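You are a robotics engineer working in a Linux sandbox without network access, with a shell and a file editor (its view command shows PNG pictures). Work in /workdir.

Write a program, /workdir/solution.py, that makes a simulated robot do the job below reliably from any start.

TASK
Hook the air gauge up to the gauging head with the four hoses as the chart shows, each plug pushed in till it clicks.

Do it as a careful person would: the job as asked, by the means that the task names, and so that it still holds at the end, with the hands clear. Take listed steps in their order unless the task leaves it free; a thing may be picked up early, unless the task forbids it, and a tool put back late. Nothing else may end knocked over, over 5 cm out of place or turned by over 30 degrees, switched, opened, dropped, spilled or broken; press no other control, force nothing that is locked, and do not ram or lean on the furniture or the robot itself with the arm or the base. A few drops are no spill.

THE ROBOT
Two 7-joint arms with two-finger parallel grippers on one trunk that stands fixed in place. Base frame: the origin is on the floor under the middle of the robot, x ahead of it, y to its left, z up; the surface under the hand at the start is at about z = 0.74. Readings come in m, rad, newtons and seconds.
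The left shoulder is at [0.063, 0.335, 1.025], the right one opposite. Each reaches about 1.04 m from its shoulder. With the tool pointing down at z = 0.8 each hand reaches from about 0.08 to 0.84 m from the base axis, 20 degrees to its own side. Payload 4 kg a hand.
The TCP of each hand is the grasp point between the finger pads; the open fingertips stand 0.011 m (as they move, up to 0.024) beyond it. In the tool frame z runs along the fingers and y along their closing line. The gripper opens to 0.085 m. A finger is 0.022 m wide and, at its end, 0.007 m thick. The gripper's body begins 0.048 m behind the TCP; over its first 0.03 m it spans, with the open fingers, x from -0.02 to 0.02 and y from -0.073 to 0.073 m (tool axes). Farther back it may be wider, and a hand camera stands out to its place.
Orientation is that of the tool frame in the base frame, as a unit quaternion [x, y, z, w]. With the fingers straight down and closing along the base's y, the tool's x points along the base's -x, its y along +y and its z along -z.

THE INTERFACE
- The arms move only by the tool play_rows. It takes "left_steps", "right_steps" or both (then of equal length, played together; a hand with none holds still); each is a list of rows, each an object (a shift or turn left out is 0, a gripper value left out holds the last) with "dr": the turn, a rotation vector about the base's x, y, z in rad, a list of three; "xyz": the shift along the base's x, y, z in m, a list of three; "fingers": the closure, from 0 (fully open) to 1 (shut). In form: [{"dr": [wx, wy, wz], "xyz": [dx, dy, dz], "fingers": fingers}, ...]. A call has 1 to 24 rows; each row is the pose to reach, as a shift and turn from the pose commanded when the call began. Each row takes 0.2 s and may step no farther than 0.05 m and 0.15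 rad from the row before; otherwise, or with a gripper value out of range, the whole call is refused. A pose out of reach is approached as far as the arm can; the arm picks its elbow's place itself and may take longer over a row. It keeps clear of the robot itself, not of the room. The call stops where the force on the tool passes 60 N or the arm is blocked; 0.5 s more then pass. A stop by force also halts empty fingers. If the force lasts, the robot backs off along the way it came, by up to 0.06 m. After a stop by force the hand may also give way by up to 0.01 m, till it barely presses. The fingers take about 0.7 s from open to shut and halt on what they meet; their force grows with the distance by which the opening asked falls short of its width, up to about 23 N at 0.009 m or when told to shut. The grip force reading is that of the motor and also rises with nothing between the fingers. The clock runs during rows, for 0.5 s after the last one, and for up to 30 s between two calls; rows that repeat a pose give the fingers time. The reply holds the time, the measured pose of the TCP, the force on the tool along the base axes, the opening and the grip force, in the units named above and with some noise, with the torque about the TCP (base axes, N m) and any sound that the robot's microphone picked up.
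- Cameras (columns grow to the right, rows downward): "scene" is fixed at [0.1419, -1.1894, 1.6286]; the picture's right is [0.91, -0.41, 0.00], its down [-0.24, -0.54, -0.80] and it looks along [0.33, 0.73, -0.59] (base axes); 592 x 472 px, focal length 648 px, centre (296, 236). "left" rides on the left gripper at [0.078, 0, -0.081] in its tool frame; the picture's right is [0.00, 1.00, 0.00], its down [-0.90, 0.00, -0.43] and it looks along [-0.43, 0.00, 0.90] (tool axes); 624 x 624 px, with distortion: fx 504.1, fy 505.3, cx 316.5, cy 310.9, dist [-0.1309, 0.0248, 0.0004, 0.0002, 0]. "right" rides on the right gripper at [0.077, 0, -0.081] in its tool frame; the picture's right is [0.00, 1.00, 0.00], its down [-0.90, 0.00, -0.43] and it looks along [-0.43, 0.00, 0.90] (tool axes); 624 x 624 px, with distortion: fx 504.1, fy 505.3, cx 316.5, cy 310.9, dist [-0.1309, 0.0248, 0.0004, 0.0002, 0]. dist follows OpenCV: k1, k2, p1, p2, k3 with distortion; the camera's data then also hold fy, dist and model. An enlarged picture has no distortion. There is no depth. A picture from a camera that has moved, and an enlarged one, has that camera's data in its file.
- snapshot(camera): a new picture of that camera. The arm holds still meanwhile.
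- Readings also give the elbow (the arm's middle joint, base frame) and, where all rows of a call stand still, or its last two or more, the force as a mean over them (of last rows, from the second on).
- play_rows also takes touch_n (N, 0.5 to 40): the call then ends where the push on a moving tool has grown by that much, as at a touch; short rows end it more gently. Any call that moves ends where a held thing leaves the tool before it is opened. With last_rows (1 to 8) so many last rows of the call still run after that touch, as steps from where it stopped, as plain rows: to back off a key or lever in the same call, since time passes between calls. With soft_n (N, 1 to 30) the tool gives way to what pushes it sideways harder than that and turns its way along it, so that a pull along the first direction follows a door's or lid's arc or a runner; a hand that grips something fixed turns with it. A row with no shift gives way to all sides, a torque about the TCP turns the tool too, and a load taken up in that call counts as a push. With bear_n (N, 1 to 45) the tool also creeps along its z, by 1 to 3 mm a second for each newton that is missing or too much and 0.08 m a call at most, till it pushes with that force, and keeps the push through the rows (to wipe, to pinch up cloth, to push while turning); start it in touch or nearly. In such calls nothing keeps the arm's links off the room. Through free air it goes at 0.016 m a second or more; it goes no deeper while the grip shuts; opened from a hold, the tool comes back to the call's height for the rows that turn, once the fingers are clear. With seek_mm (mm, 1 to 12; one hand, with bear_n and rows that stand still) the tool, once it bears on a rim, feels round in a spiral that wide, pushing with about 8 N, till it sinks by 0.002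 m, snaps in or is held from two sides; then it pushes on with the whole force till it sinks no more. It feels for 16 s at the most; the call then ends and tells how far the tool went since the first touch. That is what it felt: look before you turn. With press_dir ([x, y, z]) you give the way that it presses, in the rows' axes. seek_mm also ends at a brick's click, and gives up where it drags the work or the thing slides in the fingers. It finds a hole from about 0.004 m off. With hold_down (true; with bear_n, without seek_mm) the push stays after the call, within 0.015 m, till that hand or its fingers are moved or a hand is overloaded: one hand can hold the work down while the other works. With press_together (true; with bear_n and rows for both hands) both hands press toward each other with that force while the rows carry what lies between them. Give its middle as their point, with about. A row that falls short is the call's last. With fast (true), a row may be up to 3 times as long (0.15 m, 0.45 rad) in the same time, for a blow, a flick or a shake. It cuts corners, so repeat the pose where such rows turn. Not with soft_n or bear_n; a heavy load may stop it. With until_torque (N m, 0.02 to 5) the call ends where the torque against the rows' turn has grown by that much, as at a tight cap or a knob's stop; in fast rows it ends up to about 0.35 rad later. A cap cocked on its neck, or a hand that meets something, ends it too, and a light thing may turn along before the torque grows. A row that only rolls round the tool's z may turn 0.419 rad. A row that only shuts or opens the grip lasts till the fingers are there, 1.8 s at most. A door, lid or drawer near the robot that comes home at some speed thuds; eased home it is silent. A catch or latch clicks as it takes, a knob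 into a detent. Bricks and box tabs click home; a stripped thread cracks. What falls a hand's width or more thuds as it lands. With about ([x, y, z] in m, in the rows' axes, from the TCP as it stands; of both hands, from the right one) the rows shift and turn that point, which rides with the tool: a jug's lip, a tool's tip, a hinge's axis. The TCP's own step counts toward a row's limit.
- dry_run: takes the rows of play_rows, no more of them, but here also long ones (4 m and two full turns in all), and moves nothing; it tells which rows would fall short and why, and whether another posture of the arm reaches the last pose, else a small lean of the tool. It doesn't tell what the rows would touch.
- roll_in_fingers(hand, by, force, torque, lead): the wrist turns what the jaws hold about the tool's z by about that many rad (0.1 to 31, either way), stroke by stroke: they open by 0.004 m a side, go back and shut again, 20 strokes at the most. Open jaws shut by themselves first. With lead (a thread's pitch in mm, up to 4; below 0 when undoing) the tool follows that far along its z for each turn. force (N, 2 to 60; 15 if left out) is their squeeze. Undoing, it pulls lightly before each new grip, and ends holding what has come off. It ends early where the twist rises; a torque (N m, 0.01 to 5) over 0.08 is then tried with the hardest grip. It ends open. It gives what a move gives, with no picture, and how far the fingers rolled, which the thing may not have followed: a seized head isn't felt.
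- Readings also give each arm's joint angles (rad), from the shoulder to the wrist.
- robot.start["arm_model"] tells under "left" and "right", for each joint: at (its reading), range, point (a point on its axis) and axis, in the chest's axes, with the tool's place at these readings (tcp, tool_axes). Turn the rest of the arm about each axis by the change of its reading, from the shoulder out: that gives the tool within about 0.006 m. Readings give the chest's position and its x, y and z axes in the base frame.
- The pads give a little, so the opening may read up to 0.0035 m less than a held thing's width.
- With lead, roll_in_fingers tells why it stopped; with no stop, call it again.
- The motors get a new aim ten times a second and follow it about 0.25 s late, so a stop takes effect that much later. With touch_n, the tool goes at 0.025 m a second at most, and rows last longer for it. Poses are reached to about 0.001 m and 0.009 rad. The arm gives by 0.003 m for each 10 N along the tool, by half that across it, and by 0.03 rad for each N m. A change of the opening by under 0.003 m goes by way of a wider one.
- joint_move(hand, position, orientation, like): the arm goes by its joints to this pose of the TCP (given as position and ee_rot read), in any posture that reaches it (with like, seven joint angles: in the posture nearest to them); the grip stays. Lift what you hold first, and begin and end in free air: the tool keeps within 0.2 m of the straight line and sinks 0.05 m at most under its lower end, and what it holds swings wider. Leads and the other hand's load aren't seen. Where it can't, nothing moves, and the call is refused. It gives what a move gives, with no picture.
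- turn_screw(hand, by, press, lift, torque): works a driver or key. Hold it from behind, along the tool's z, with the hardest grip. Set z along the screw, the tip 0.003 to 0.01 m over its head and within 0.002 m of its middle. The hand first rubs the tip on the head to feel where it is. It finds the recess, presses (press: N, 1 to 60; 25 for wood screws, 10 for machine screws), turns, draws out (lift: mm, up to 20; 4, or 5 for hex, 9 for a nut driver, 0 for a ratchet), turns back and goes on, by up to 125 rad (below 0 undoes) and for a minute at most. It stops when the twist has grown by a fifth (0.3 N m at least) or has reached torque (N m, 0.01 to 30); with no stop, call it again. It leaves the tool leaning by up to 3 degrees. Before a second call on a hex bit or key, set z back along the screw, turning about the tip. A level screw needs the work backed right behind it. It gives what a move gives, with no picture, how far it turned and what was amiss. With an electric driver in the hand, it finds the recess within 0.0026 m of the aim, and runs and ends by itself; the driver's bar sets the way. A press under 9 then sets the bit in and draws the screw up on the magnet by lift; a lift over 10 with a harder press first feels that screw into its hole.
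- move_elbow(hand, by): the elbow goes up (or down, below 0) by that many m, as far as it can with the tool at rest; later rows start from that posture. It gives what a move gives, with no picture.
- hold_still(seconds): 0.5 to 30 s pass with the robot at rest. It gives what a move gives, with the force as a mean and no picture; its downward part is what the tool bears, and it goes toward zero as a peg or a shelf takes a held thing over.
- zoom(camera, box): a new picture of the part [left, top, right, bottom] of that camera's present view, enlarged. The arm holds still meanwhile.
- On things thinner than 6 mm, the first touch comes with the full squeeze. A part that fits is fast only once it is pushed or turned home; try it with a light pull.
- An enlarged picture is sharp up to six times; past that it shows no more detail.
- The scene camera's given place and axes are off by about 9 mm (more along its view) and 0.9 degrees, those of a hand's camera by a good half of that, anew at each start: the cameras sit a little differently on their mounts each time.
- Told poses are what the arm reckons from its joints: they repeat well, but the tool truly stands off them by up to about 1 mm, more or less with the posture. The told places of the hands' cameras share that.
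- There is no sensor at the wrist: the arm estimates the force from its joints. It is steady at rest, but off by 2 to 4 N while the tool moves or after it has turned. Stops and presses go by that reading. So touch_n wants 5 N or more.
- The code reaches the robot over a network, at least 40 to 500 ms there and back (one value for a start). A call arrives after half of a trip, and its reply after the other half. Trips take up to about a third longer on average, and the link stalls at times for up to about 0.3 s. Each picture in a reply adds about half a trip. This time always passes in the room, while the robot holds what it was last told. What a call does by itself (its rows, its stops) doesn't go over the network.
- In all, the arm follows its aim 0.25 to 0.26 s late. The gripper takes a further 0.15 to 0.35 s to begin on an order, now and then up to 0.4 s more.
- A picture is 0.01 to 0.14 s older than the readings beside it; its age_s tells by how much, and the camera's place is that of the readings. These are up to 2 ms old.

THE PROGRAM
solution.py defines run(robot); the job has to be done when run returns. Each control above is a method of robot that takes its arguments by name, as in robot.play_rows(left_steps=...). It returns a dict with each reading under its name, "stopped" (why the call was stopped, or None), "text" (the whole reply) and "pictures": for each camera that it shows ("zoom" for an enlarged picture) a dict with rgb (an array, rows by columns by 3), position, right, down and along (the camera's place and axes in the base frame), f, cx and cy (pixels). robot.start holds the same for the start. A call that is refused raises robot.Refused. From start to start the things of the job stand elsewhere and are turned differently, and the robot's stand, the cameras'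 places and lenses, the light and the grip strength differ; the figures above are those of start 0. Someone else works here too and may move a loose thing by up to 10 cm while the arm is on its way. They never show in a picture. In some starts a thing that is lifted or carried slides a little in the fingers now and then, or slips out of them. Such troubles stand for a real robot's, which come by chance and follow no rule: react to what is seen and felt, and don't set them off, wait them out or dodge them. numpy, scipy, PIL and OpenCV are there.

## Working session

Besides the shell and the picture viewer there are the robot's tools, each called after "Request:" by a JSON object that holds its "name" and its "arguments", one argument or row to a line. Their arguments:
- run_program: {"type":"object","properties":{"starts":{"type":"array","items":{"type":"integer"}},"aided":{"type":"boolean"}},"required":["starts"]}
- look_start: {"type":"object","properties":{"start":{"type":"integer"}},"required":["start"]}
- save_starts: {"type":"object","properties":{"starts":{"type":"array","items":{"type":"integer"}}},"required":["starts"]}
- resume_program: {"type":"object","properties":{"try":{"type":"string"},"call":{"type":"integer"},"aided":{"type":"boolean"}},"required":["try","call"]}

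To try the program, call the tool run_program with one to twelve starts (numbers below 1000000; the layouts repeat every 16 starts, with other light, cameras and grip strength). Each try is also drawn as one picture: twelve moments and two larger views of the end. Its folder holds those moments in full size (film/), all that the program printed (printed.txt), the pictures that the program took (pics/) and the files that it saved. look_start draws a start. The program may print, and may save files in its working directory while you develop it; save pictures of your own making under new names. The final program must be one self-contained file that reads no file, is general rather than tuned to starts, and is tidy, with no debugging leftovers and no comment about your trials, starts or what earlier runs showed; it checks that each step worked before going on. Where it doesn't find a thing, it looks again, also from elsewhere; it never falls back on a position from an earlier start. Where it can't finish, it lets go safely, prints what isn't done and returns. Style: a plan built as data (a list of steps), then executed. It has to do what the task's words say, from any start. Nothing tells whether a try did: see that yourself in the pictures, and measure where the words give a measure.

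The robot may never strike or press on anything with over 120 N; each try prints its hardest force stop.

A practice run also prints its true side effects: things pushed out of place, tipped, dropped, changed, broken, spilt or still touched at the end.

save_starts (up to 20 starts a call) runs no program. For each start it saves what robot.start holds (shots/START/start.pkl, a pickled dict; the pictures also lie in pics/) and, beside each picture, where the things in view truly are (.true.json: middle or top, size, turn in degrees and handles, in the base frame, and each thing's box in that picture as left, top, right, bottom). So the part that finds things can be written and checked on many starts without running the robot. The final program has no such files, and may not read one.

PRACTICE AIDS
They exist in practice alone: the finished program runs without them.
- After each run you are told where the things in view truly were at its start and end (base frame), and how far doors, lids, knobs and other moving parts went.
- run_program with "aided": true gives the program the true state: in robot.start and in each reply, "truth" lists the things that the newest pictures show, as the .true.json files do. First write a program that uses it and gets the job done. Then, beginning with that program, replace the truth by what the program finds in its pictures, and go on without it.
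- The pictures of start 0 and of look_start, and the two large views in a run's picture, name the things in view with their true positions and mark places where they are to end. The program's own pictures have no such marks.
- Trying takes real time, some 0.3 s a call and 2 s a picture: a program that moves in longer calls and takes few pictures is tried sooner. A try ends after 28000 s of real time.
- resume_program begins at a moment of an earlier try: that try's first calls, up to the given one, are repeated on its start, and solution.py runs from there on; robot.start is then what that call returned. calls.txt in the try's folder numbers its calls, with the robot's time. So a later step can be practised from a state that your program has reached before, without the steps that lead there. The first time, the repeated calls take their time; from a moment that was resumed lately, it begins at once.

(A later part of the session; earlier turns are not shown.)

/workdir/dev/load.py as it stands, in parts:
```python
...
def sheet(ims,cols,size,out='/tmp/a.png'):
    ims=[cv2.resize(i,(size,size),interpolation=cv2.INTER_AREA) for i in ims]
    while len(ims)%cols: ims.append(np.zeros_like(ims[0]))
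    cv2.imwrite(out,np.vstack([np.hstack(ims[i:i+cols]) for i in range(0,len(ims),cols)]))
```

Request:
{"name": "run_program", "arguments": {
  "starts": [100,101,102,103,104,105],
  "aided": false
}}

```text
start 100: the program ran to its end; ended at 529 s after 322 calls; force stops 0; side effects: none; picture: runs/019_start100/film.png
truly, at the start (base frame, m): red hose middle [0.322, -0.166, 0.742]; red plug middle [0.469, -0.191, 0.747], turned -112.0 degrees; red plug middle [0.445, -0.251, 0.747], turned -112.0 degrees; blue hose middle [0.573, 0.38, 0.743]; blue plug middle [0.717, 0.421, 0.747], turned -86.0 degrees; blue plug middle [0.721, 0.357, 0.747], turned -86.0 degrees; yellow hose middle [0.357, 0.325, 0.743]; yellow plug middle [0.498, 0.275, 0.747], turned -122.0 degrees; yellow plug middle [0.464, 0.22, 0.747], turned -122.0 degrees; green hose middle [0.368, -0.299, 0.743]; green plug middle [0.517, -0.303, 0.747], turned -104.0 degrees; green plug middle [0.502, -0.365, 0.747], turned -104.0 degrees; gauging head middle [0.626, -0.122, 0.816], turned -97.0 degrees; air gauge middle [0.66, 0.126, 0.9], turned -97.0 degrees
truly, at the end (base frame, m): red hose middle [0.47, 0.046, 0.77]; red plug middle [0.541, -0.136, 0.78], turned -98.0 degrees; red plug middle [0.586, 0.21, 0.78], turned -95.0 degrees; blue hose middle [0.441, 0.074, 0.768]; blue plug middle [0.553, -0.037, 0.78], turned -98.0 degrees; blue plug middle [0.58, 0.161, 0.78], turned -97.0 degrees; yellow hose middle [0.444, -0.012, 0.768]; yellow plug middle [0.534, -0.185, 0.78], turned -99.0 degrees; yellow plug middle [0.574, 0.111, 0.78], turned -97.0 degrees; green hose middle [0.424, -0.004, 0.771]; green plug middle [0.548, -0.087, 0.78], turned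 -97.0 degrees; green plug middle [0.567, 0.061, 0.78], turned -96.0 degrees
All eight plugs are home.

start 101: the program ran to its end; ended at 791 s after 454 calls; force stops 0; side effects: none; picture: runs/019_start101/film.png
truly, at the start (base frame, m): red hose middle [0.351, -0.324, 0.743]; red plug middle [0.462, -0.223, 0.747], turned -60.0 degrees; red plug middle [0.492, -0.276, 0.747], turned -60.0 degrees; blue hose middle [0.459, 0.395, 0.745]; blue plug middle [0.598, 0.451, 0.747], turned -85.0 degrees; blue plug middle [0.608, 0.389, 0.747], turned -81.0 degrees; yellow hose middle [0.363, 0.38, 0.744]; yellow plug middle [0.511, 0.384, 0.747], turned -96.0 degrees; yellow plug middle [0.504, 0.334, 0.747], turned -99.0 degrees; green hose middle [0.41, -0.327, 0.748]; green plug middle [0.548, -0.336, 0.748], turned 93.0 degrees; green plug middle [0.546, -0.387, 0.747], turned 63.0 degrees; air gauge middle [0.599, 0.173, 0.9], turned -87.0 degrees; gauging head middle [0.571, -0.07, 0.816], turned -94.0 degrees
truly, at the end (base frame, m): red hose middle [0.394, 0.072, 0.767]; red plug middle [0.486, -0.089, 0.78], turned -94.0 degrees; red plug middle [0.512, 0.243, 0.78], turned -86.0 degrees; blue hose middle [0.378, 0.114, 0.77]; blue plug middle [0.493, 0.01, 0.78], turned -94.0 degrees; blue plug middle [0.513, 0.194, 0.78], turned -87.0 degrees; yellow hose middle [0.38, 0.02, 0.774]; yellow plug middle [0.484, -0.139, 0.78], turned -94.0 degrees; yellow plug middle [0.517, 0.144, 0.78], turned -87.0 degrees; green hose middle [0.371, 0.066, 0.763]; green plug middle [0.49, -0.039, 0.78], turned 86.0 degrees; green plug middle [0.519, 0.094, 0.78], turned 93.0 degrees; shell box middle [0.43, -0.875, 0.754], turned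 -86.0 degrees
All eight plugs are home.

start 102: the program ran to its end; ended at 509 s after 318 calls; force stops 0; side effects: none; picture: runs/019_start102/film.png
truly, at the start (base frame, m): red hose middle [0.536, -0.233, 0.745]; red plug middle [0.663, -0.198, 0.747], turned -66.0 degrees; red plug middle [0.689, -0.257, 0.747], turned -66.0 degrees; blue hose middle [0.489, 0.516, 0.743]; blue plug middle [0.632, 0.559, 0.747], turned -86.0 degrees; blue plug middle [0.637, 0.495, 0.747], turned -86.0 degrees; yellow hose middle [0.509, 0.358, 0.743]; yellow plug middle [0.638, 0.434, 0.747], turned -72.0 degrees; yellow plug middle [0.658, 0.373, 0.747], turned -72.0 degrees; green hose middle [0.342, -0.226, 0.743]; green plug middle [0.49, -0.201, 0.747], turned -93.0 degrees; green plug middle [0.487, -0.265, 0.747], turned -93.0 degrees; air gauge middle [0.575, 0.208, 0.9], turned -86.0 degrees
truly, at the end (base frame, m): red hose middle [0.44, 0.096, 0.77]; red plug middle [0.57, -0.053, 0.78], turned -89.0 degrees; red plug middle [0.487, 0.276, 0.78], turned -84.0 degrees; blue hose middle [0.41, 0.104, 0.776]; blue plug middle [0.567, 0.047, 0.78], turned -89.0 degrees; blue plug middle [0.49, 0.227, 0.78], turned -85.0 degrees; yellow hose middle [0.449, 0.023, 0.76]; yellow plug middle [0.495, 0.176, 0.78], turned -84.0 degrees; yellow plug middle [0.572, -0.102, 0.78], turned -90.0 degrees; green hose middle [0.411, 0.025, 0.763]; green plug middle [0.569, -0.003, 0.78], turned -88.0 degrees; green plug middle [0.498, 0.127, 0.78], turned -85.0 degrees; shell box middle [0.48, -0.825, 0.754], turned -86.0 degrees; air gauge middle [0.575, 0.208, 0.9], turned -86.0 degrees
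All eight plugs are home.

start 103: the program ran to its end; ended at 603 s after 370 calls; force stops 0; side effects: none; picture: runs/019_start103/film.png
truly, at the start (base frame, m): red hose middle [0.523, -0.304, 0.743]; red plug middle [0.667, -0.262, 0.747], turned -86.0 degrees; red plug middle [0.671, -0.326, 0.747], turned -86.0 degrees; blue hose middle [0.444, 0.476, 0.743]; blue plug middle [0.59, 0.444, 0.747], turned -115.0 degrees; blue plug middle [0.564, 0.386, 0.747], turned -114.0 degrees; yellow hose middle [0.673, 0.358, 0.743]; yellow plug middle [0.827, 0.366, 0.747], turned -125.0 degrees; yellow plug middle [0.791, 0.314, 0.747], turned -125.0 degrees; green hose middle [0.521, -0.48, 0.743]; green plug middle [0.644, -0.395, 0.747], turned -68.0 degrees; air gauge middle [0.649, 0.12, 0.9], turned -84.0 degrees
truly, at the end (base frame, m): red hose middle [0.497, 0.003, 0.77]; red plug middle [0.558, 0.186, 0.78], turned -83.0 degrees; blue hose middle [0.475, 0.01, 0.765]; blue plug middle [0.62, -0.046, 0.78], turned -87.0 degrees; blue plug middle [0.564, 0.137, 0.78], turned -84.0 degrees; yellow hose middle [0.481, -0.061, 0.772]; yellow plug middle [0.629, -0.195, 0.78], turned -88.0 degrees; yellow plug middle [0.569, 0.087, 0.78], turned -85.0 degrees; green hose middle [0.471, -0.059, 0.763]; green plug middle [0.574, 0.037, 0.78], turned -84.0 degrees
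All eight plugs are home.

start 104: the program ran to its end; ended at 578 s after 351 calls; force stops 0; side effects: none; picture: runs/019_start104/film.png
truly, at the start (base frame, m): red hose middle [0.359, -0.271, 0.743]; red plug middle [0.496, -0.212, 0.747], turned -77.0 degrees; red plug middle [0.509, -0.277, 0.747], turned -81.0 degrees; blue hose middle [0.326, 0.517, 0.743]; blue plug middle [0.475, 0.501, 0.747], turned -108.0 degrees; blue plug middle [0.456, 0.441, 0.747], turned -108.0 degrees; yellow hose middle [0.324, 0.293, 0.743]; yellow plug middle [0.468, 0.335, 0.747], turned -86.0 degrees; yellow plug middle [0.472, 0.272, 0.747], turned -86.0 degrees; green hose middle [0.506, -0.335, 0.744]; green plug middle [0.649, -0.374, 0.747], turned -114.0 degrees; green plug middle [0.631, -0.413, 0.747], turned -114.0 degrees; gauging head middle [0.596, -0.072, 0.816], turned -85.0 degrees; air gauge middle [0.606, 0.169, 0.9], turned -84.0 degrees; hook-up chart middle [0.868, -0.335, 0.873], turned -100.0 degrees
truly, at the end (base frame, m): red hose middle [0.424, 0.061, 0.767]; red plug middle [0.516, -0.103, 0.78], turned -87.0 degrees; red plug middle [0.516, 0.235, 0.78], turned -83.0 degrees; blue hose middle [0.391, 0.092, 0.759]; blue plug middle [0.507, -0.004, 0.78], turned -86.0 degrees; blue plug middle [0.521, 0.186, 0.78], turned -83.0 degrees; yellow hose middle [0.425, -0.01, 0.762]; yellow plug middle [0.519, -0.153, 0.78], turned -87.0 degrees; yellow plug middle [0.526, 0.136, 0.78], turned -83.0 degrees; green hose middle [0.395, 0.033, 0.764]; green plug middle [0.512, -0.054, 0.78], turned -85.0 degrees; green plug middle [0.53, 0.086, 0.781], turned -84.0 degrees; shell box middle [0.43, -0.875, 0.754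], turned -86.0 degrees
All eight plugs are home.

start 105: the program ran to its end; ended at 542 s after 329 calls; force stops 0; side effects: none; picture: runs/019_start105/film.png
truly, at the start (base frame, m): red hose middle [0.304, -0.187, 0.743]; red plug middle [0.43, -0.106, 0.747], turned -70.0 degrees; red plug middle [0.452, -0.166, 0.747], turned -70.0 degrees; blue hose middle [0.496, 0.414, 0.743]; blue plug middle [0.613, 0.507, 0.747], turned -64.0 degrees; blue plug middle [0.642, 0.449, 0.747], turned -64.0 degrees; yellow hose middle [0.316, 0.32, 0.744]; yellow plug middle [0.45, 0.384, 0.747], turned -77.0 degrees; yellow plug middle [0.466, 0.322, 0.747], turned -77.0 degrees; green hose middle [0.48, -0.258, 0.743]; green plug middle [0.629, -0.274, 0.747], turned -109.0 degrees; green plug middle [0.609, -0.335, 0.747], turned -109.0 degrees; air gauge middle [0.628, 0.169, 0.9], turned -90.0 degrees; gauging head middle [0.589, -0.065, 0.816], turned -94.0 degrees
truly, at the end (base frame, m): red hose middle [0.431, 0.081, 0.767]; red plug middle [0.544, 0.243, 0.78], turned -88.0 degrees; blue hose middle [0.4, 0.113, 0.773]; blue plug middle [0.511, 0.016, 0.781], turned -94.0 degrees; blue plug middle [0.544, 0.193, 0.78], turned -89.0 degrees; yellow hose middle [0.409, 0.029, 0.769]; yellow plug middle [0.545, 0.144, 0.78], turned -90.0 degrees; green hose middle [0.391, 0.032, 0.784]; green plug middle [0.545, 0.094, 0.78], turned -90.0 degrees
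All eight plugs are home.
```

```bash
cd /workdir && ls runs/019_start103 && ls runs/019_start103/pics | tail -6 && tail -12 runs/019_start103/calls.txt | cut -c1-150
cat > dev/endsheet.py <<'E'
import sys,glob,os,cv2,numpy as np
# endsheet out runs...: the last left and right hand picture of each run
rows=[]
for d in sys.argv[2:]:
    ims=[]
    for hand in ('left','right'):
        f=sorted(glob.glob(f'{d}/pics/*_{hand}.png'))[-1]
        im=cv2.imread(f)[130:450]
        cv2.putText(im,os.path.basename(d)+' '+os.path.basename(f),(4,16),0,0.55,(255,255,255),2)
        ims.append(im)
    rows.append(np.hstack(ims))
cv2.imwrite(sys.argv[1],np.vstack(rows))
E
python dev/endsheet.py /tmp/end1.png runs/019_start103 runs/019_start105 runs/019_start101
```

```text
calls.txt
film
film.png
pics
printed.txt
solution.py
399_left.json
399_left.png
402_left.json
402_left.png
410_right.json
410_right.png
359 581.9 s snapshot
360 584.5 s play_rows
361 587.4 s play_rows
362 589.0 s move_elbow
363 591.5 s play_rows
364 592.8 s move_elbow
365 594.5 s play_rows
366 596.4 s play_rows
367 596.5 s snapshot
368 599.8 s play_rows
369 601.6 s play_rows
370 602.7 s play_rows
```

View /tmp/end1.png

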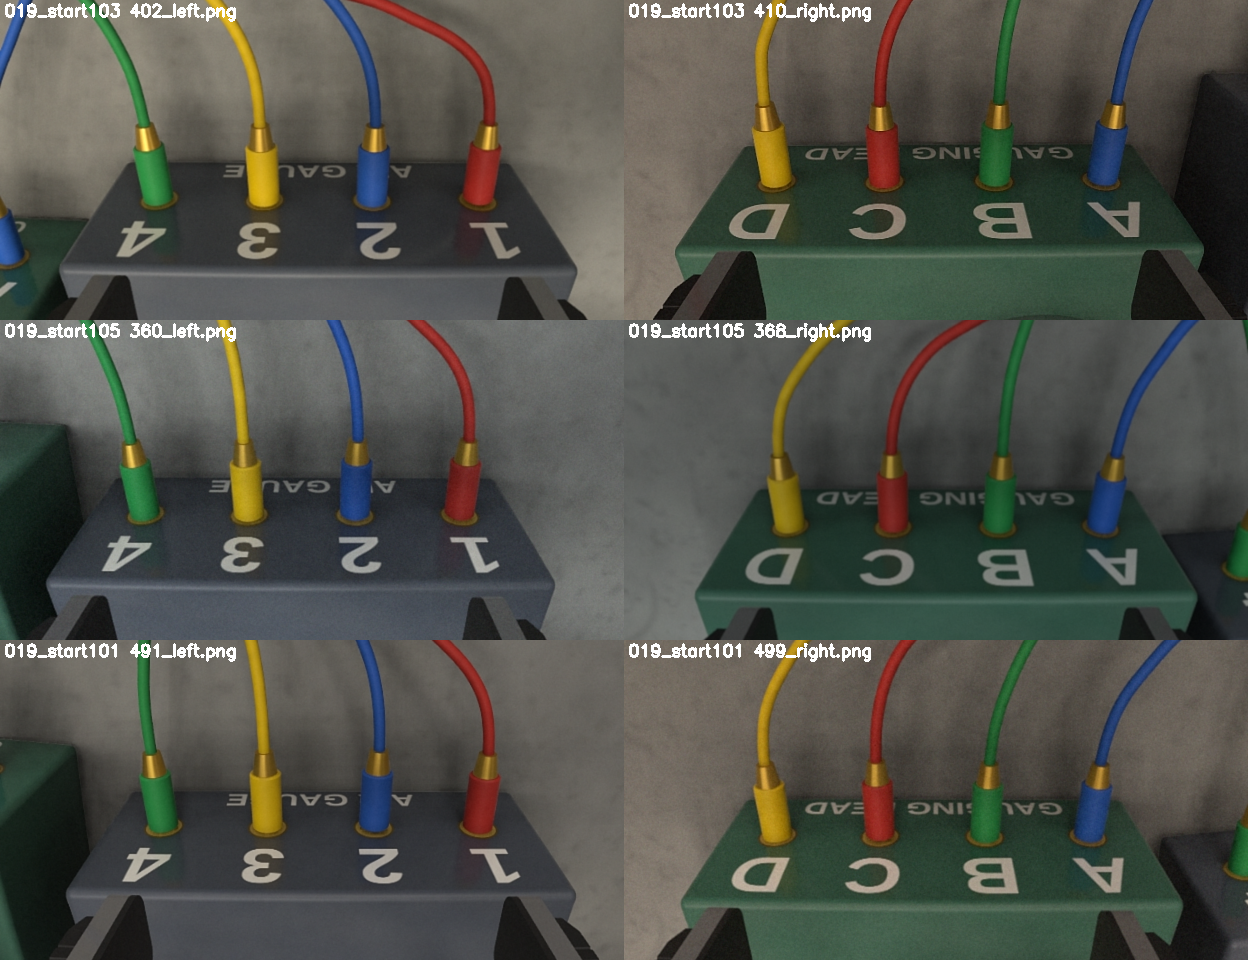

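Request:
{"name": "run_program", "arguments": {
  "starts": [106,107,108,109,110],
  "aided": false
}}

```text
start 106: the program ran to its end; ended at 662 s after 340 calls; force stops 0; side effects: none; picture: runs/020_start106/film.png
truly, at the start (base frame, m): red hose middle [0.306, -0.311, 0.743]; red plug middle [0.439, -0.243, 0.747], turned -75.0 degrees; red plug middle [0.455, -0.304, 0.747], turned -75.0 degrees; blue hose middle [0.444, 0.345, 0.743]; blue plug middle [0.578, 0.406, 0.747], turned -74.0 degrees; blue plug middle [0.596, 0.344, 0.747], turned -74.0 degrees; yellow hose middle [0.294, 0.177, 0.743]; yellow plug middle [0.405, 0.277, 0.747], turned -60.0 degrees; yellow plug middle [0.437, 0.221, 0.747], turned -60.0 degrees; green hose middle [0.441, -0.554, 0.743]; green plug middle [0.566, -0.472, 0.747], turned -69.0 degrees; green plug middle [0.589, -0.531, 0.747], turned -69.0 degrees; air gauge middle [0.577, 0.08, 0.9], turned -82.0 degrees; gauging head middle [0.588, -0.171, 0.816], turned -92.0 degrees
truly, at the end (base frame, m): red hose middle [0.399, -0.036, 0.767]; red plug middle [0.505, -0.193, 0.78], turned -93.0 degrees; red plug middle [0.485, 0.142, 0.78], turned -80.0 degrees; blue hose middle [0.376, -0.012, 0.77]; blue plug middle [0.509, -0.093, 0.78], turned -92.0 degrees; blue plug middle [0.491, 0.093, 0.78], turned -82.0 degrees; yellow hose middle [0.386, -0.09, 0.77]; yellow plug middle [0.502, -0.243, 0.78], turned -93.0 degrees; yellow plug middle [0.497, 0.044, 0.78], turned -82.0 degrees; green hose middle [0.372, -0.093, 0.788]; green plug middle [0.505, -0.143, 0.78], turned -92.0 degrees; green plug middle [0.505, -0.006, 0.781], turned -83.0 degrees
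All eight plugs are home.

start 107: the program ran to its end; ended at 559 s after 328 calls; force stops 0; side effects: none; picture: runs/020_start107/film.png
truly, at the start (base frame, m): red hose middle [0.377, -0.18, 0.743]; red plug middle [0.526, -0.197, 0.747], turned -109.0 degrees; red plug middle [0.505, -0.257, 0.747], turned -109.0 degrees; blue hose middle [0.598, 0.428, 0.743]; blue plug middle [0.745, 0.402, 0.747], turned -112.0 degrees; blue plug middle [0.721, 0.343, 0.747], turned -112.0 degrees; yellow hose middle [0.502, 0.178, 0.743]; yellow plug middle [0.613, 0.279, 0.747], turned -60.0 degrees; yellow plug middle [0.645, 0.224, 0.747], turned -60.0 degrees; green hose middle [0.568, -0.407, 0.743]; green plug middle [0.718, -0.408, 0.747], turned -103.0 degrees; green plug middle [0.704, -0.471, 0.747], turned -103.0 degrees; air gauge middle [0.651, 0.062, 0.9], turned -92.0 degrees; gauging head middle [0.671, -0.167, 0.816], turned -89.0 degrees
truly, at the end (base frame, m): red hose middle [0.484, -0.029, 0.771]; red plug middle [0.588, -0.193, 0.78], turned -91.0 degrees; red plug middle [0.572, 0.14, 0.78], turned -91.0 degrees; blue hose middle [0.452, -0.013, 0.767]; blue plug middle [0.588, -0.093, 0.78], turned -90.0 degrees; blue plug middle [0.568, 0.091, 0.78], turned -92.0 degrees; yellow hose middle [0.487, -0.106, 0.766]; yellow plug middle [0.567, 0.04, 0.78], turned -90.0 degrees; yellow plug middle [0.59, -0.243, 0.78], turned -90.0 degrees; green hose middle [0.446, -0.089, 0.763]; green plug middle [0.588, -0.143, 0.78], turned -90.0 degrees; green plug middle [0.565, -0.01, 0.78], turned -92.0 degrees
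All eight plugs are home.

start 108: the program ran to its end; ended at 544 s after 326 calls; force stops 0; side effects: none; picture: runs/020_start108/film.png
truly, at the start (base frame, m): red hose middle [0.309, -0.249, 0.742]; red plug middle [0.453, -0.208, 0.747], turned -87.0 degrees; red plug middle [0.456, -0.272, 0.747], turned -87.0 degrees; blue hose middle [0.534, 0.369, 0.743]; blue plug middle [0.683, 0.386, 0.747], turned -96.0 degrees; blue plug middle [0.677, 0.323, 0.747], turned -96.0 degrees; yellow hose middle [0.442, 0.292, 0.743]; yellow plug middle [0.591, 0.313, 0.747], turned -94.0 degrees; yellow plug middle [0.586, 0.249, 0.747], turned -94.0 degrees; green hose middle [0.525, -0.511, 0.743]; green plug middle [0.647, -0.424, 0.747], turned -67.0 degrees; green plug middle [0.672, -0.483, 0.747], turned -67.0 degrees; air gauge middle [0.687, 0.079, 0.9], turned -90.0 degrees; gauging head middle [0.675, -0.168, 0.816], turned -89.0 degrees
truly, at the end (base frame, m): red hose middle [0.501, -0.023, 0.769]; red plug middle [0.592, -0.193, 0.78], turned -90.0 degrees; red plug middle [0.603, 0.153, 0.78], turned -88.0 degrees; blue hose middle [0.471, 0.004, 0.769]; blue plug middle [0.591, -0.094, 0.78], turned -89.0 degrees; blue plug middle [0.604, 0.104, 0.78], turned -90.0 degrees; yellow hose middle [0.487, -0.081, 0.768]; yellow plug middle [0.593, -0.243, 0.78], turned -91.0 degrees; yellow plug middle [0.604, 0.054, 0.78], turned -90.0 degrees; green hose middle [0.464, -0.072, 0.769]; green plug middle [0.592, -0.144, 0.78], turned -89.0 degrees; green plug middle [0.603, 0.004, 0.78], turned -89.0 degrees
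All eight plugs are home.

start 109: the program ran to its end; ended at 564 s after 355 calls; force stops 0; side effects: none; picture: runs/020_start109/film.png
truly, at the start (base frame, m): red hose middle [0.53, -0.315, 0.743]; red plug middle [0.67, -0.259, 0.747], turned -81.0 degrees; red plug middle [0.679, -0.323, 0.747], turned -75.0 degrees; blue hose middle [0.542, 0.378, 0.747]; blue plug middle [0.665, 0.461, 0.747], turned -70.0 degrees; blue plug middle [0.687, 0.401, 0.747], turned -69.0 degrees; yellow hose middle [0.466, 0.382, 0.743]; yellow plug middle [0.616, 0.384, 0.747], turned -101.0 degrees; yellow plug middle [0.603, 0.321, 0.747], turned -101.0 degrees; green hose middle [0.478, -0.407, 0.744]; green plug middle [0.585, -0.303, 0.747], turned -61.0 degrees; green plug middle [0.627, -0.369, 0.747], turned -64.0 degrees; air gauge middle [0.618, 0.117, 0.9], turned -86.0 degrees; gauging head middle [0.595, -0.117, 0.816], turned -89.0 degrees
truly, at the end (base frame, m): red hose middle [0.445, 0.02, 0.769]; red plug middle [0.53, 0.185, 0.78], turned -84.0 degrees; red plug middle [0.512, -0.143, 0.78], turned -91.0 degrees; blue hose middle [0.402, 0.038, 0.763]; blue plug middle [0.51, -0.044, 0.78], turned -89.0 degrees; blue plug middle [0.534, 0.136, 0.78], turned -86.0 degrees; yellow hose middle [0.402, -0.041, 0.772]; yellow plug middle [0.512, -0.194, 0.78], turned -90.0 degrees; yellow plug middle [0.538, 0.086, 0.78], turned -86.0 degrees; green hose middle [0.397, -0.02, 0.756]; green plug middle [0.51, -0.094, 0.78], turned -89.0 degrees; green plug middle [0.542, 0.036, 0.78], turned -85.0 degrees
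All eight plugs are home.

start 110: the program ran to its end; ended at 515 s after 324 calls; force stops 0; side effects: none; picture: runs/020_start110/film.png
truly, at the start (base frame, m): red hose middle [0.445, -0.175, 0.743]; red plug middle [0.591, -0.21, 0.747], turned -116.0 degrees; red plug middle [0.563, -0.268, 0.747], turned -116.0 degrees; blue hose middle [0.656, 0.494, 0.743]; blue plug middle [0.777, 0.406, 0.747], turned -114.0 degrees; yellow hose middle [0.437, 0.38, 0.743]; yellow plug middle [0.586, 0.397, 0.747], turned -96.0 degrees; yellow plug middle [0.579, 0.333, 0.747], turned -96.0 degrees; green hose middle [0.586, -0.353, 0.743]; green plug middle [0.707, -0.264, 0.747], turned -66.0 degrees; green plug middle [0.733, -0.322, 0.747], turned -66.0 degrees; air gauge middle [0.681, 0.166, 0.9], turned -92.0 degrees; gauging head middle [0.742, -0.065, 0.816], turned -91.0 degrees
truly, at the end (base frame, m): red hose middle [0.545, 0.068, 0.768]; red plug middle [0.659, -0.088, 0.78], turned -92.0 degrees; red plug middle [0.601, 0.244, 0.78], turned -90.0 degrees; blue hose middle [0.508, 0.079, 0.774]; blue plug middle [0.66, 0.011, 0.78], turned -91.0 degrees; blue plug middle [0.599, 0.194, 0.78], turned -92.0 degrees; yellow hose middle [0.521, 0.0, 0.769]; yellow plug middle [0.658, -0.138, 0.78], turned -92.0 degrees; yellow plug middle [0.597, 0.144, 0.78], turned -92.0 degrees; green hose middle [0.499, -0.002, 0.782]; green plug middle [0.66, -0.039, 0.78], turned -91.0 degrees; green plug middle [0.595, 0.094, 0.78], turned -92.0 degrees
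All eight plugs are home.
```

```bash
cd /workdir && for d in runs/019_* runs/020_*; do echo "$d zooms $(grep -c zoom $d/calls.txt) snaps $(grep -c snapshot $d/calls.txt) $(cat $d/printed.txt | tr '\n' '|')"; done; cat dev/pk.py; ls runs/019_start101/pics/*.png | xargs -n1 basename | tr '\n' ' '
```

```text
runs/019_start100 zooms 8 snaps 51 All eight plugs are home.|
runs/019_start101 zooms 10 snaps 68 All eight plugs are home.|
runs/019_start102 zooms 8 snaps 50 All eight plugs are home.|
runs/019_start103 zooms 8 snaps 58 All eight plugs are home.|
runs/019_start104 zooms 8 snaps 56 All eight plugs are home.|
runs/019_start105 zooms 8 snaps 52 All eight plugs are home.|
runs/020_start106 zooms 8 snaps 53 All eight plugs are home.|
runs/020_start107 zooms 8 snaps 51 All eight plugs are home.|
runs/020_start108 zooms 8 snaps 51 All eight plugs are home.|
runs/020_start109 zooms 8 snaps 57 All eight plugs are home.|
runs/020_start110 zooms 8 snaps 49 All eight plugs are home.|
import sys,pickle,cv2,numpy as np
# pk.py out cols size run:call ...  -> the newest picture at or before that call
out=sys.argv[1]; cols=int(sys.argv[2]); size=int(sys.argv[3]); ims=[]; cur=None
for a in sys.argv[4:]:
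    run,calls=a.split(':')
    L=pickle.load(open(f'runs/{run}/log.pkl','rb'))
    for c in calls.split(','):
        c=int(c)
        while not (L[c-1][0] in('snapshot','zoom')): c-=1
        p=list(L[c-1][2]['pictures'].values())[0]
        im=cv2.resize(np.ascontiguousarray(p['rgb'][...,::-1]),(size,size),interpolation=cv2.INTER_AREA)
        cv2.putText(im,f'{run[4:]}:{c}',(3,14),0,0.5,(0,255,255),1); ims.append(im)
    del L
while len(ims)%cols: ims.append(np.zeros_like(ims[0]))
cv2.imwrite(out,np.vstack([np.hstack(ims[i:i+cols]) for i in range(0,len(ims),cols)]))
000_left.png 000_right.png 000_scene.png 012_left.png 015_left.png 018_left.png 020_left.png 022_left.png 025_left.png 027_left.png 030_left.png 032_left.png 041_right.png 045_right.png 047_right.png 050_right.png 052_right.png 054_right.png 057_right.png 059_right.png 061_right.png 065_right.png 067_right.png 071_right.png 075_right.png 084_left.png 087_left.png 091_left.png 100_right.png 106_right.png 117_zoom.png 131_right.png 134_right.png 141_right.png 151_zoom.png 164_right.png 170_right.png 175_right.png 186_zoom.png 200_right.png 205_right.png 207_right.png 225_right.png 232_right.png 241_zoom.png 253_right.png 256_right.png 262_right.png 271_zoom.png 283_right.png 285_right.png 289_right.png 299_zoom.png 311_right.png 319_left.png 325_left.png 333_zoom.png 345_left.png 348_left.png 352_left.png 355_left.png 357_left.png 372_left.png 376_left.png 386_left.png 388_left.png 403_left.png 408_left.png 418_zoom.png 429_left.png 435_left.png 438_left.png 447_zoom.png 459_left.png 462_left.png 464_left.png 468_left.png 477_zoom.png 489_left.png 491_left.png 499_right.png 
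```

```bash
cd /workdir && cat > dev/sheet.py <<'E'
import sys,glob,cv2,numpy as np
# sheet.py out run cols size first last
out,d,cols,size,a,b=sys.argv[1],sys.argv[2],*map(int,sys.argv[3:7])
ims=[]
for f in sorted(glob.glob(d+'/pics/*.png')):
    n=f.split('/')[-1]
    if a<=int(n[:3])<=b:
        im=cv2.resize(cv2.imread(f),(size,size),interpolation=cv2.INTER_AREA); cv2.putText(im,n[:-4],(3,14),0,0.5,(0,255,255),1); ims.append(im)
while len(ims)%cols: ims.append(np.zeros_like(ims[0]))
cv2.imwrite(out,np.vstack([np.hstack(ims[i:i+cols]) for i in range(0,len(ims),cols)]))
E
python dev/sheet.py /tmp/s1.png runs/019_start101 7 220 200 489
```

```text
(no output)
```

View /tmp/s1.png

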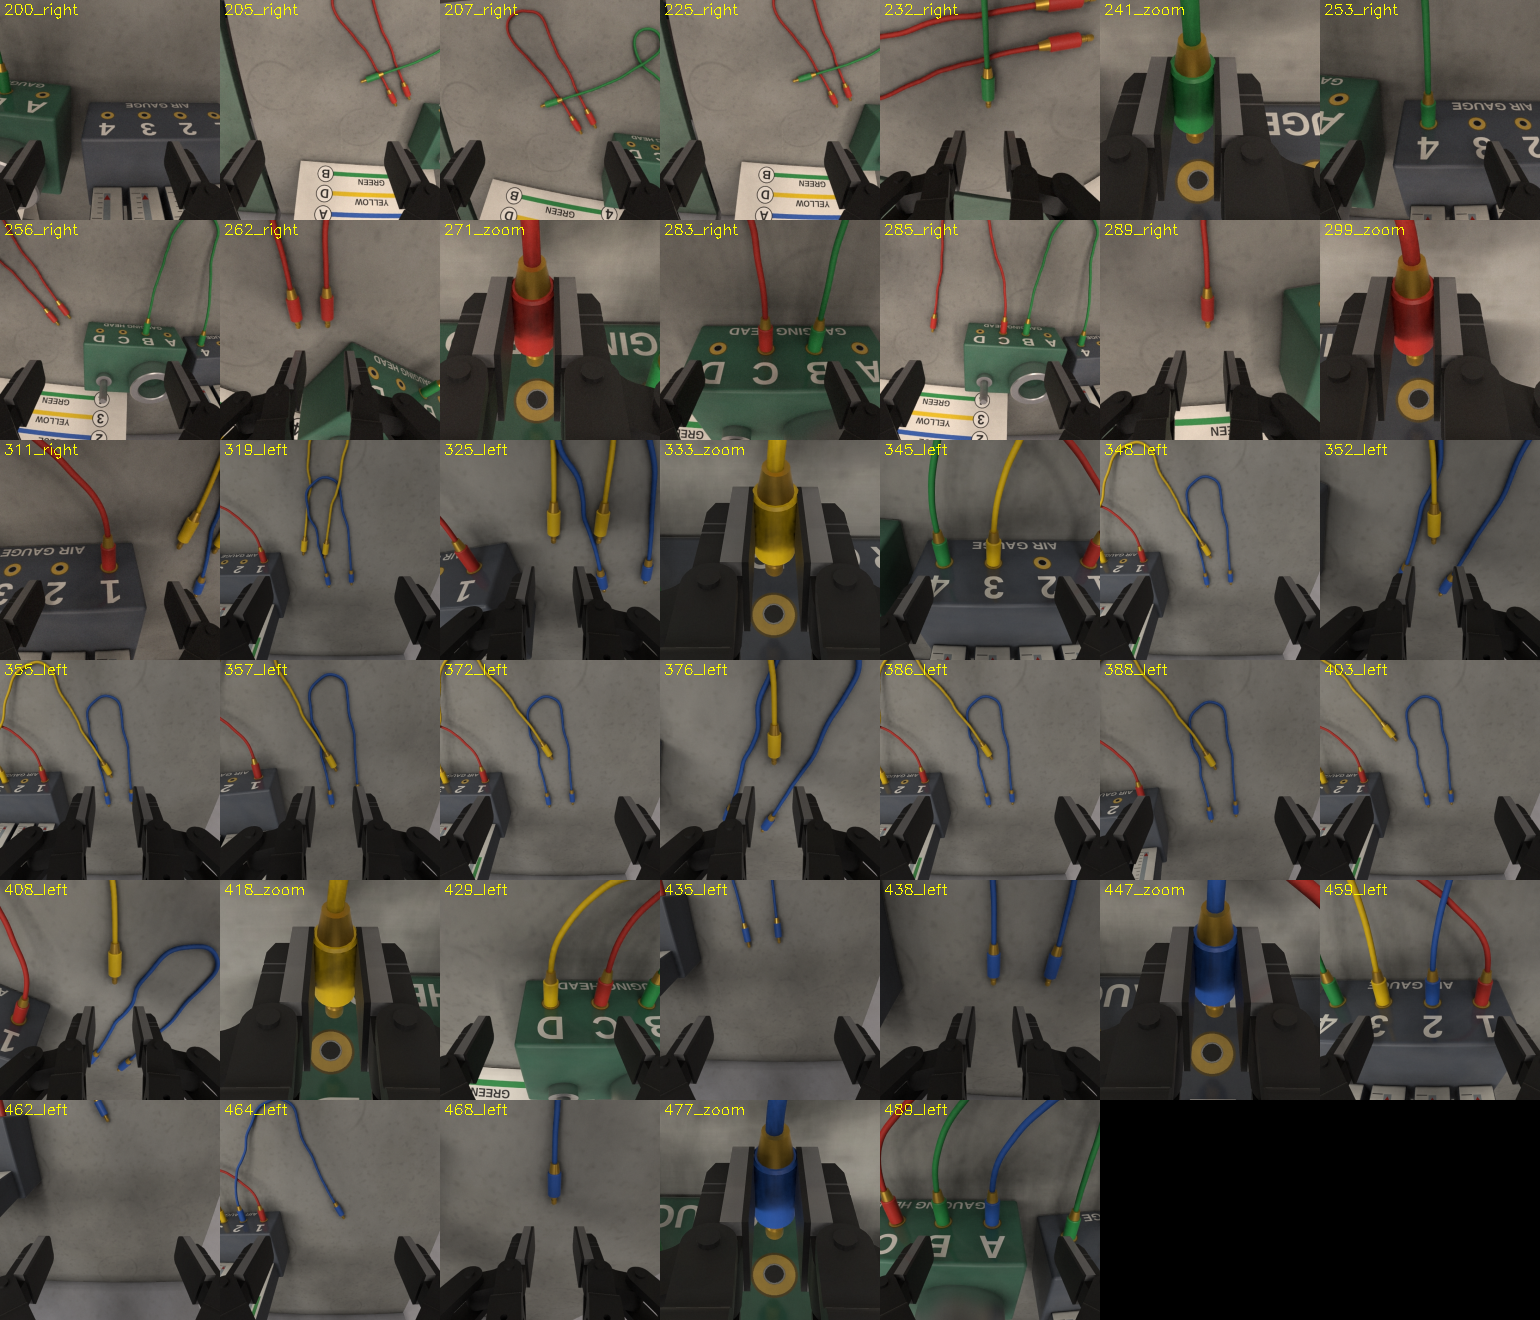

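```bash
cd /workdir && python dev/sheet.py /tmp/s1.png runs/019_start101 4 330 100 200; sed -n 105,190p runs/019_start101/calls.txt | awk '{printf "%s:%s ", $1, substr($4,1,4)}'
```

```text
105:play 106:play 107:snap 108:play 109:play 110:snap 111:play 112:move 113:play 114:move 115:play 116:snap 117:play 118:play 119:play 120:play 121:play 122:play 123:play 124:play 125:zoom 126:play 127:play 128:play 129:play 130:play 131:play 132:play 133:play 134:play 135:play 136:snap 137:play 138:play 139:move 140:play 141:snap 142:play 143:play 144:move 145:play 146:snap 147:play 148:play 149:play 150:play 151:play 152:play 153:play 154:play 155:play 156:zoom 157:play 158:play 159:play 160:play 161:play 162:play 163:play 164:play 165:play 166:play 167:play 168:snap 169:play 170:play 171:move 172:play 173:snap 174:play 175:snap 176:play 177:play 178:move 179:play 180:play 181:play 182:play 183:play 184:play 185:play 186:play 187:play 188:play 189:play 190:play 
```

View /tmp/s1.png

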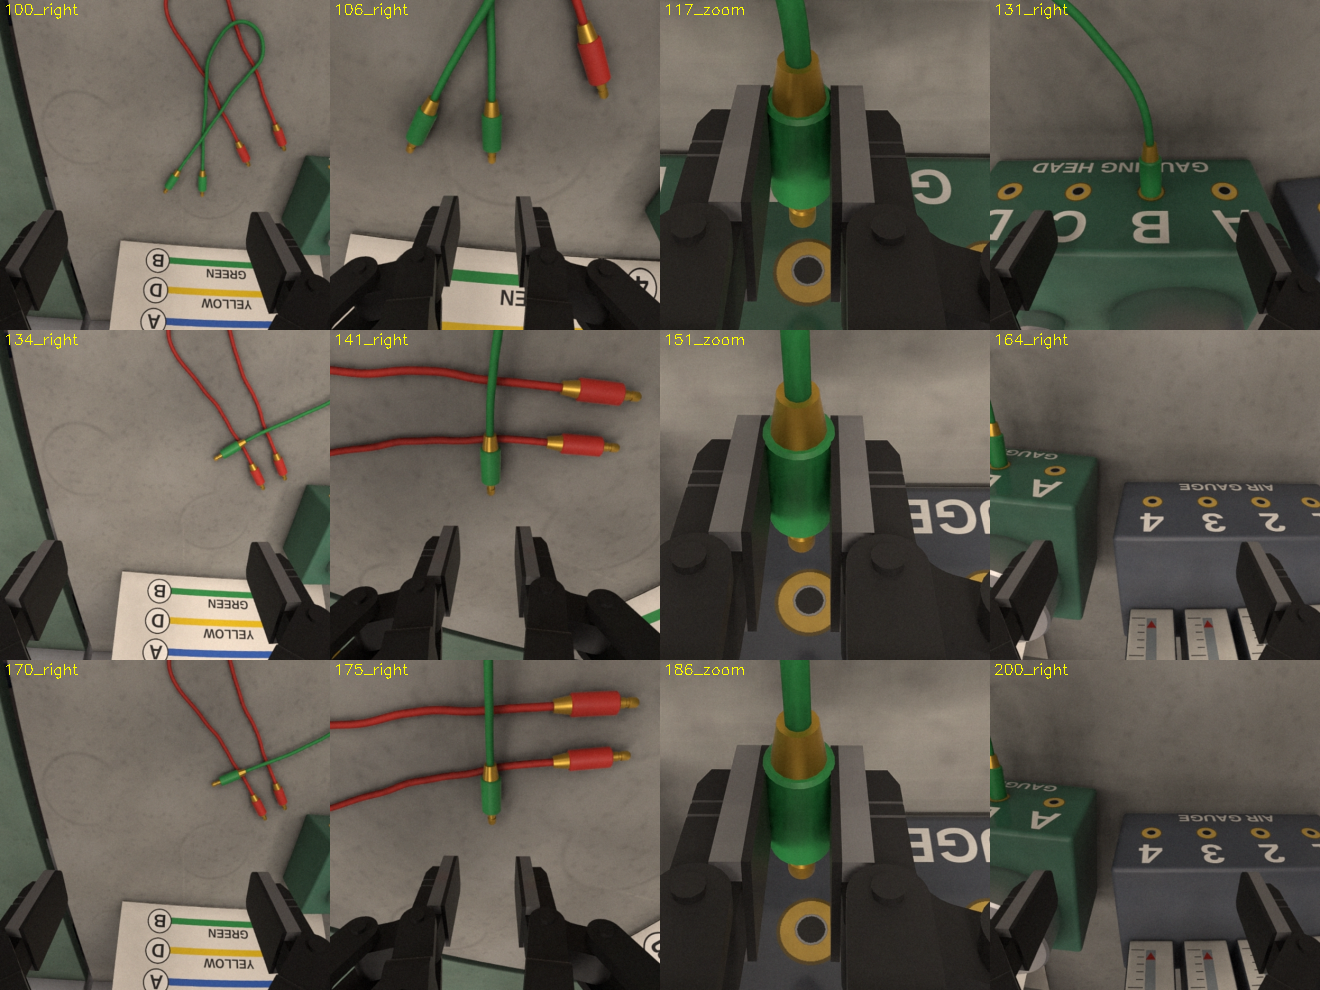

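Request:
{"name": "run_program", "arguments": {
  "starts": [111,112,113,114,115],
  "aided": false
}}

```text
start 111: the program ran to its end; ended at 667 s after 348 calls; force stops 0; side effects: none; picture: runs/021_start111/film.png
truly, at the start (base frame, m): red hose middle [0.434, -0.308, 0.744]; red plug middle [0.584, -0.296, 0.747], turned -98.0 degrees; red plug middle [0.574, -0.359, 0.747], turned -96.0 degrees; blue hose middle [0.459, 0.405, 0.743]; blue plug middle [0.606, 0.431, 0.747], turned -92.0 degrees; blue plug middle [0.604, 0.367, 0.747], turned -92.0 degrees; yellow hose middle [0.586, 0.353, 0.744]; yellow plug middle [0.734, 0.328, 0.747], turned -112.0 degrees; yellow plug middle [0.71, 0.269, 0.747], turned -112.0 degrees; green hose middle [0.605, -0.361, 0.743]; green plug middle [0.752, -0.389, 0.747], turned -113.0 degrees; green plug middle [0.727, -0.448, 0.747], turned -113.0 degrees; air gauge middle [0.69, 0.059, 0.9], turned -89.0 degrees
truly, at the end (base frame, m): red hose middle [0.528, -0.041, 0.769]; red plug middle [0.642, -0.196, 0.78], turned -90.0 degrees; red plug middle [0.606, 0.133, 0.78], turned -88.0 degrees; blue hose middle [0.497, -0.026, 0.772]; blue plug middle [0.639, -0.097, 0.78], turned -89.0 degrees; blue plug middle [0.607, 0.083, 0.78], turned -89.0 degrees; yellow hose middle [0.513, -0.104, 0.768]; yellow plug middle [0.642, -0.246, 0.78], turned -90.0 degrees; yellow plug middle [0.607, 0.033, 0.78], turned -89.0 degrees; green hose middle [0.491, -0.105, 0.783]; green plug middle [0.641, -0.146, 0.78], turned -89.0 degrees; green plug middle [0.607, -0.017, 0.78], turned -89.0 degrees
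All eight plugs are home.

start 112: the program ran to its end; ended at 628 s after 347 calls; force stops 0; side effects: none; picture: runs/021_start112/film.png
truly, at the start (base frame, m): red hose middle [0.54, -0.318, 0.743]; red plug middle [0.689, -0.329, 0.747], turned -107.0 degrees; red plug middle [0.67, -0.391, 0.747], turned -107.0 degrees; blue hose middle [0.493, 0.311, 0.743]; blue plug middle [0.626, 0.38, 0.747], turned -75.0 degrees; blue plug middle [0.643, 0.318, 0.747], turned -75.0 degrees; yellow hose middle [0.344, 0.225, 0.744]; yellow plug middle [0.479, 0.29, 0.747], turned -76.0 degrees; yellow plug middle [0.494, 0.227, 0.747], turned -77.0 degrees; green hose middle [0.378, -0.539, 0.743]; green plug middle [0.493, -0.443, 0.747], turned -63.0 degrees; green plug middle [0.522, -0.5, 0.747], turned -63.0 degrees; air gauge middle [0.601, 0.065, 0.9], turned -93.0 degrees; gauging head middle [0.622, -0.178, 0.816], turned -101.0 degrees
truly, at the end (base frame, m): red hose middle [0.446, -0.017, 0.765]; red plug middle [0.522, 0.144, 0.78], turned -91.0 degrees; red plug middle [0.535, -0.186, 0.78], turned -103.0 degrees; blue hose middle [0.414, -0.004, 0.764]; blue plug middle [0.554, -0.089, 0.78], turned -101.0 degrees; blue plug middle [0.52, 0.094, 0.78], turned -93.0 degrees; yellow hose middle [0.421, -0.093, 0.757]; yellow plug middle [0.526, -0.236, 0.78], turned -103.0 degrees; yellow plug middle [0.517, 0.044, 0.78], turned -91.0 degrees; green hose middle [0.4, -0.084, 0.761]; green plug middle [0.545, -0.138, 0.78], turned -101.0 degrees; green plug middle [0.514, -0.006, 0.78], turned -92.0 degrees
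All eight plugs are home.

start 113: the program ran to its end; ended at 648 s after 348 calls; force stops 0; side effects: none; picture: runs/021_start113/film.png
truly, at the start (base frame, m): red hose middle [0.311, -0.173, 0.743]; red plug middle [0.456, -0.208, 0.747], turned -116.0 degrees; red plug middle [0.428, -0.266, 0.747], turned -116.0 degrees; blue hose middle [0.508, 0.345, 0.743]; blue plug middle [0.656, 0.362, 0.747], turned -96.0 degrees; blue plug middle [0.65, 0.298, 0.747], turned -96.0 degrees; yellow hose middle [0.348, 0.251, 0.743]; yellow plug middle [0.496, 0.271, 0.747], turned -94.0 degrees; yellow plug middle [0.491, 0.208, 0.747], turned -94.0 degrees; green hose middle [0.404, -0.435, 0.743]; green plug middle [0.549, -0.396, 0.747], turned -88.0 degrees; green plug middle [0.551, -0.46, 0.747], turned -88.0 degrees; air gauge middle [0.558, 0.07, 0.9], turned -85.0 degrees; gauging head middle [0.58, -0.174, 0.816], turned -88.0 degrees; hook-up chart middle [0.826, -0.403, 0.873], turned -104.0 degrees
truly, at the end (base frame, m): red hose middle [0.387, -0.044, 0.769]; red plug middle [0.499, -0.203, 0.78], turned -88.0 degrees; red plug middle [0.468, 0.137, 0.78], turned -83.0 degrees; blue hose middle [0.358, -0.026, 0.771]; blue plug middle [0.494, -0.103, 0.78], turned -87.0 degrees; blue plug middle [0.473, 0.088, 0.78], turned -85.0 degrees; yellow hose middle [0.375, -0.103, 0.769]; yellow plug middle [0.5, -0.252, 0.78], turned -89.0 degrees; yellow plug middle [0.478, 0.038, 0.78], turned -85.0 degrees; green hose middle [0.357, -0.106, 0.783]; green plug middle [0.497, -0.153, 0.78], turned -88.0 degrees; green plug middle [0.482, -0.012, 0.78], turned -84.0 degrees
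All eight plugs are home.

start 114: the program ran to its end; ended at 916 s after 523 calls; force stops 0; side effects: none; picture: runs/021_start114/film.png
truly, at the start (base frame, m): red hose middle [0.414, -0.262, 0.743]; red plug middle [0.533, -0.171, 0.747], turned -65.0 degrees; red plug middle [0.56, -0.229, 0.747], turned -65.0 degrees; blue hose middle [0.387, 0.406, 0.743]; blue plug middle [0.523, 0.469, 0.747], turned -78.0 degrees; blue plug middle [0.537, 0.406, 0.747], turned -78.0 degrees; yellow hose middle [0.603, 0.386, 0.743]; yellow plug middle [0.749, 0.352, 0.747], turned -115.0 degrees; yellow plug middle [0.721, 0.294, 0.747], turned -115.0 degrees; green hose middle [0.426, -0.409, 0.743]; green plug middle [0.575, -0.392, 0.747], turned -96.0 degrees; green plug middle [0.568, -0.456, 0.747], turned -96.0 degrees; gauging head middle [0.697, -0.13, 0.816], turned -91.0 degrees; air gauge middle [0.732, 0.106, 0.9], turned -87.0 degrees
truly, at the end (base frame, m): red hose middle [0.512, 0.018, 0.758]; red plug middle [0.646, 0.177, 0.78], turned -86.0 degrees; red plug middle [0.614, -0.153, 0.78], turned -92.0 degrees; blue hose middle [0.509, 0.047, 0.761]; blue plug middle [0.648, 0.127, 0.78], turned -87.0 degrees; yellow hose middle [0.523, -0.055, 0.775]; yellow plug middle [0.651, 0.077, 0.78], turned -87.0 degrees; green hose middle [0.505, -0.021, 0.759]; green plug middle [0.615, -0.103, 0.78], turned -92.0 degrees; green plug middle [0.652, 0.027, 0.78], turned -87.0 degrees
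All eight plugs are home.

start 115: the program ran to its end; ended at 586 s after 338 calls; force stops 0; side effects: none; picture: runs/021_start115/film.png
truly, at the start (base frame, m): red hose middle [0.588, -0.286, 0.743]; red plug middle [0.733, -0.322, 0.747], turned -116.0 degrees; red plug middle [0.705, -0.379, 0.747], turned -116.0 degrees; blue hose middle [0.616, 0.469, 0.743]; blue plug middle [0.763, 0.44, 0.747], turned -114.0 degrees; blue plug middle [0.737, 0.381, 0.747], turned -114.0 degrees; yellow hose middle [0.495, 0.283, 0.743]; yellow plug middle [0.636, 0.331, 0.747], turned -84.0 degrees; yellow plug middle [0.644, 0.268, 0.747], turned -84.0 degrees; green hose middle [0.459, -0.422, 0.743]; green plug middle [0.605, -0.385, 0.747], turned -88.0 degrees; green plug middle [0.606, -0.449, 0.747], turned -88.0 degrees; gauging head middle [0.663, -0.122, 0.816], turned -97.0 degrees; air gauge middle [0.682, 0.124, 0.9], turned -99.0 degrees
truly, at the end (base frame, m): red hose middle [0.483, 0.051, 0.765]; red plug middle [0.611, 0.21, 0.78], turned -97.0 degrees; blue hose middle [0.472, 0.081, 0.771]; blue plug middle [0.591, -0.037, 0.78], turned -97.0 degrees; blue plug middle [0.603, 0.162, 0.78], turned -99.0 degrees; yellow hose middle [0.491, -0.026, 0.759]; yellow plug middle [0.595, 0.112, 0.78], turned -97.0 degrees; green hose middle [0.483, 0.019, 0.758]; green plug middle [0.583, -0.086, 0.78], turned -97.0 degrees; green plug middle [0.588, 0.062, 0.78], turned -98.0 degrees
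All eight plugs are home.
```

```bash
cd /workdir && for d in runs/021_*; do echo "$d zooms $(grep -c zoom $d/calls.txt) snaps $(grep -c snapshot $d/calls.txt) $(cat $d/printed.txt | tr '\n' '|')"; done; cp solution.py /tmp/solution_v3_final.py; rm -rf /tmp/src_v3; cp -r src /tmp/src_v3
```

```text
runs/021_start111 zooms 8 snaps 55 All eight plugs are home.|
runs/021_start112 zooms 8 snaps 57 All eight plugs are home.|
runs/021_start113 zooms 8 snaps 54 All eight plugs are home.|
runs/021_start114 zooms 9 snaps 76 All eight plugs are home.|
runs/021_start115 zooms 8 snaps 54 All eight plugs are home.|
```

```bash
cd /workdir && cmp solution.py /tmp/solution_v3_final.py && echo same && python dev/endsheet.py /tmp/end2.png runs/021_start114 runs/021_start115 && python dev/sheet.py /tmp/s1.png runs/021_start114 8 190 85 600 && ls runs/021_start114/pics/*.png | wc -l
```

```text
same
88
```

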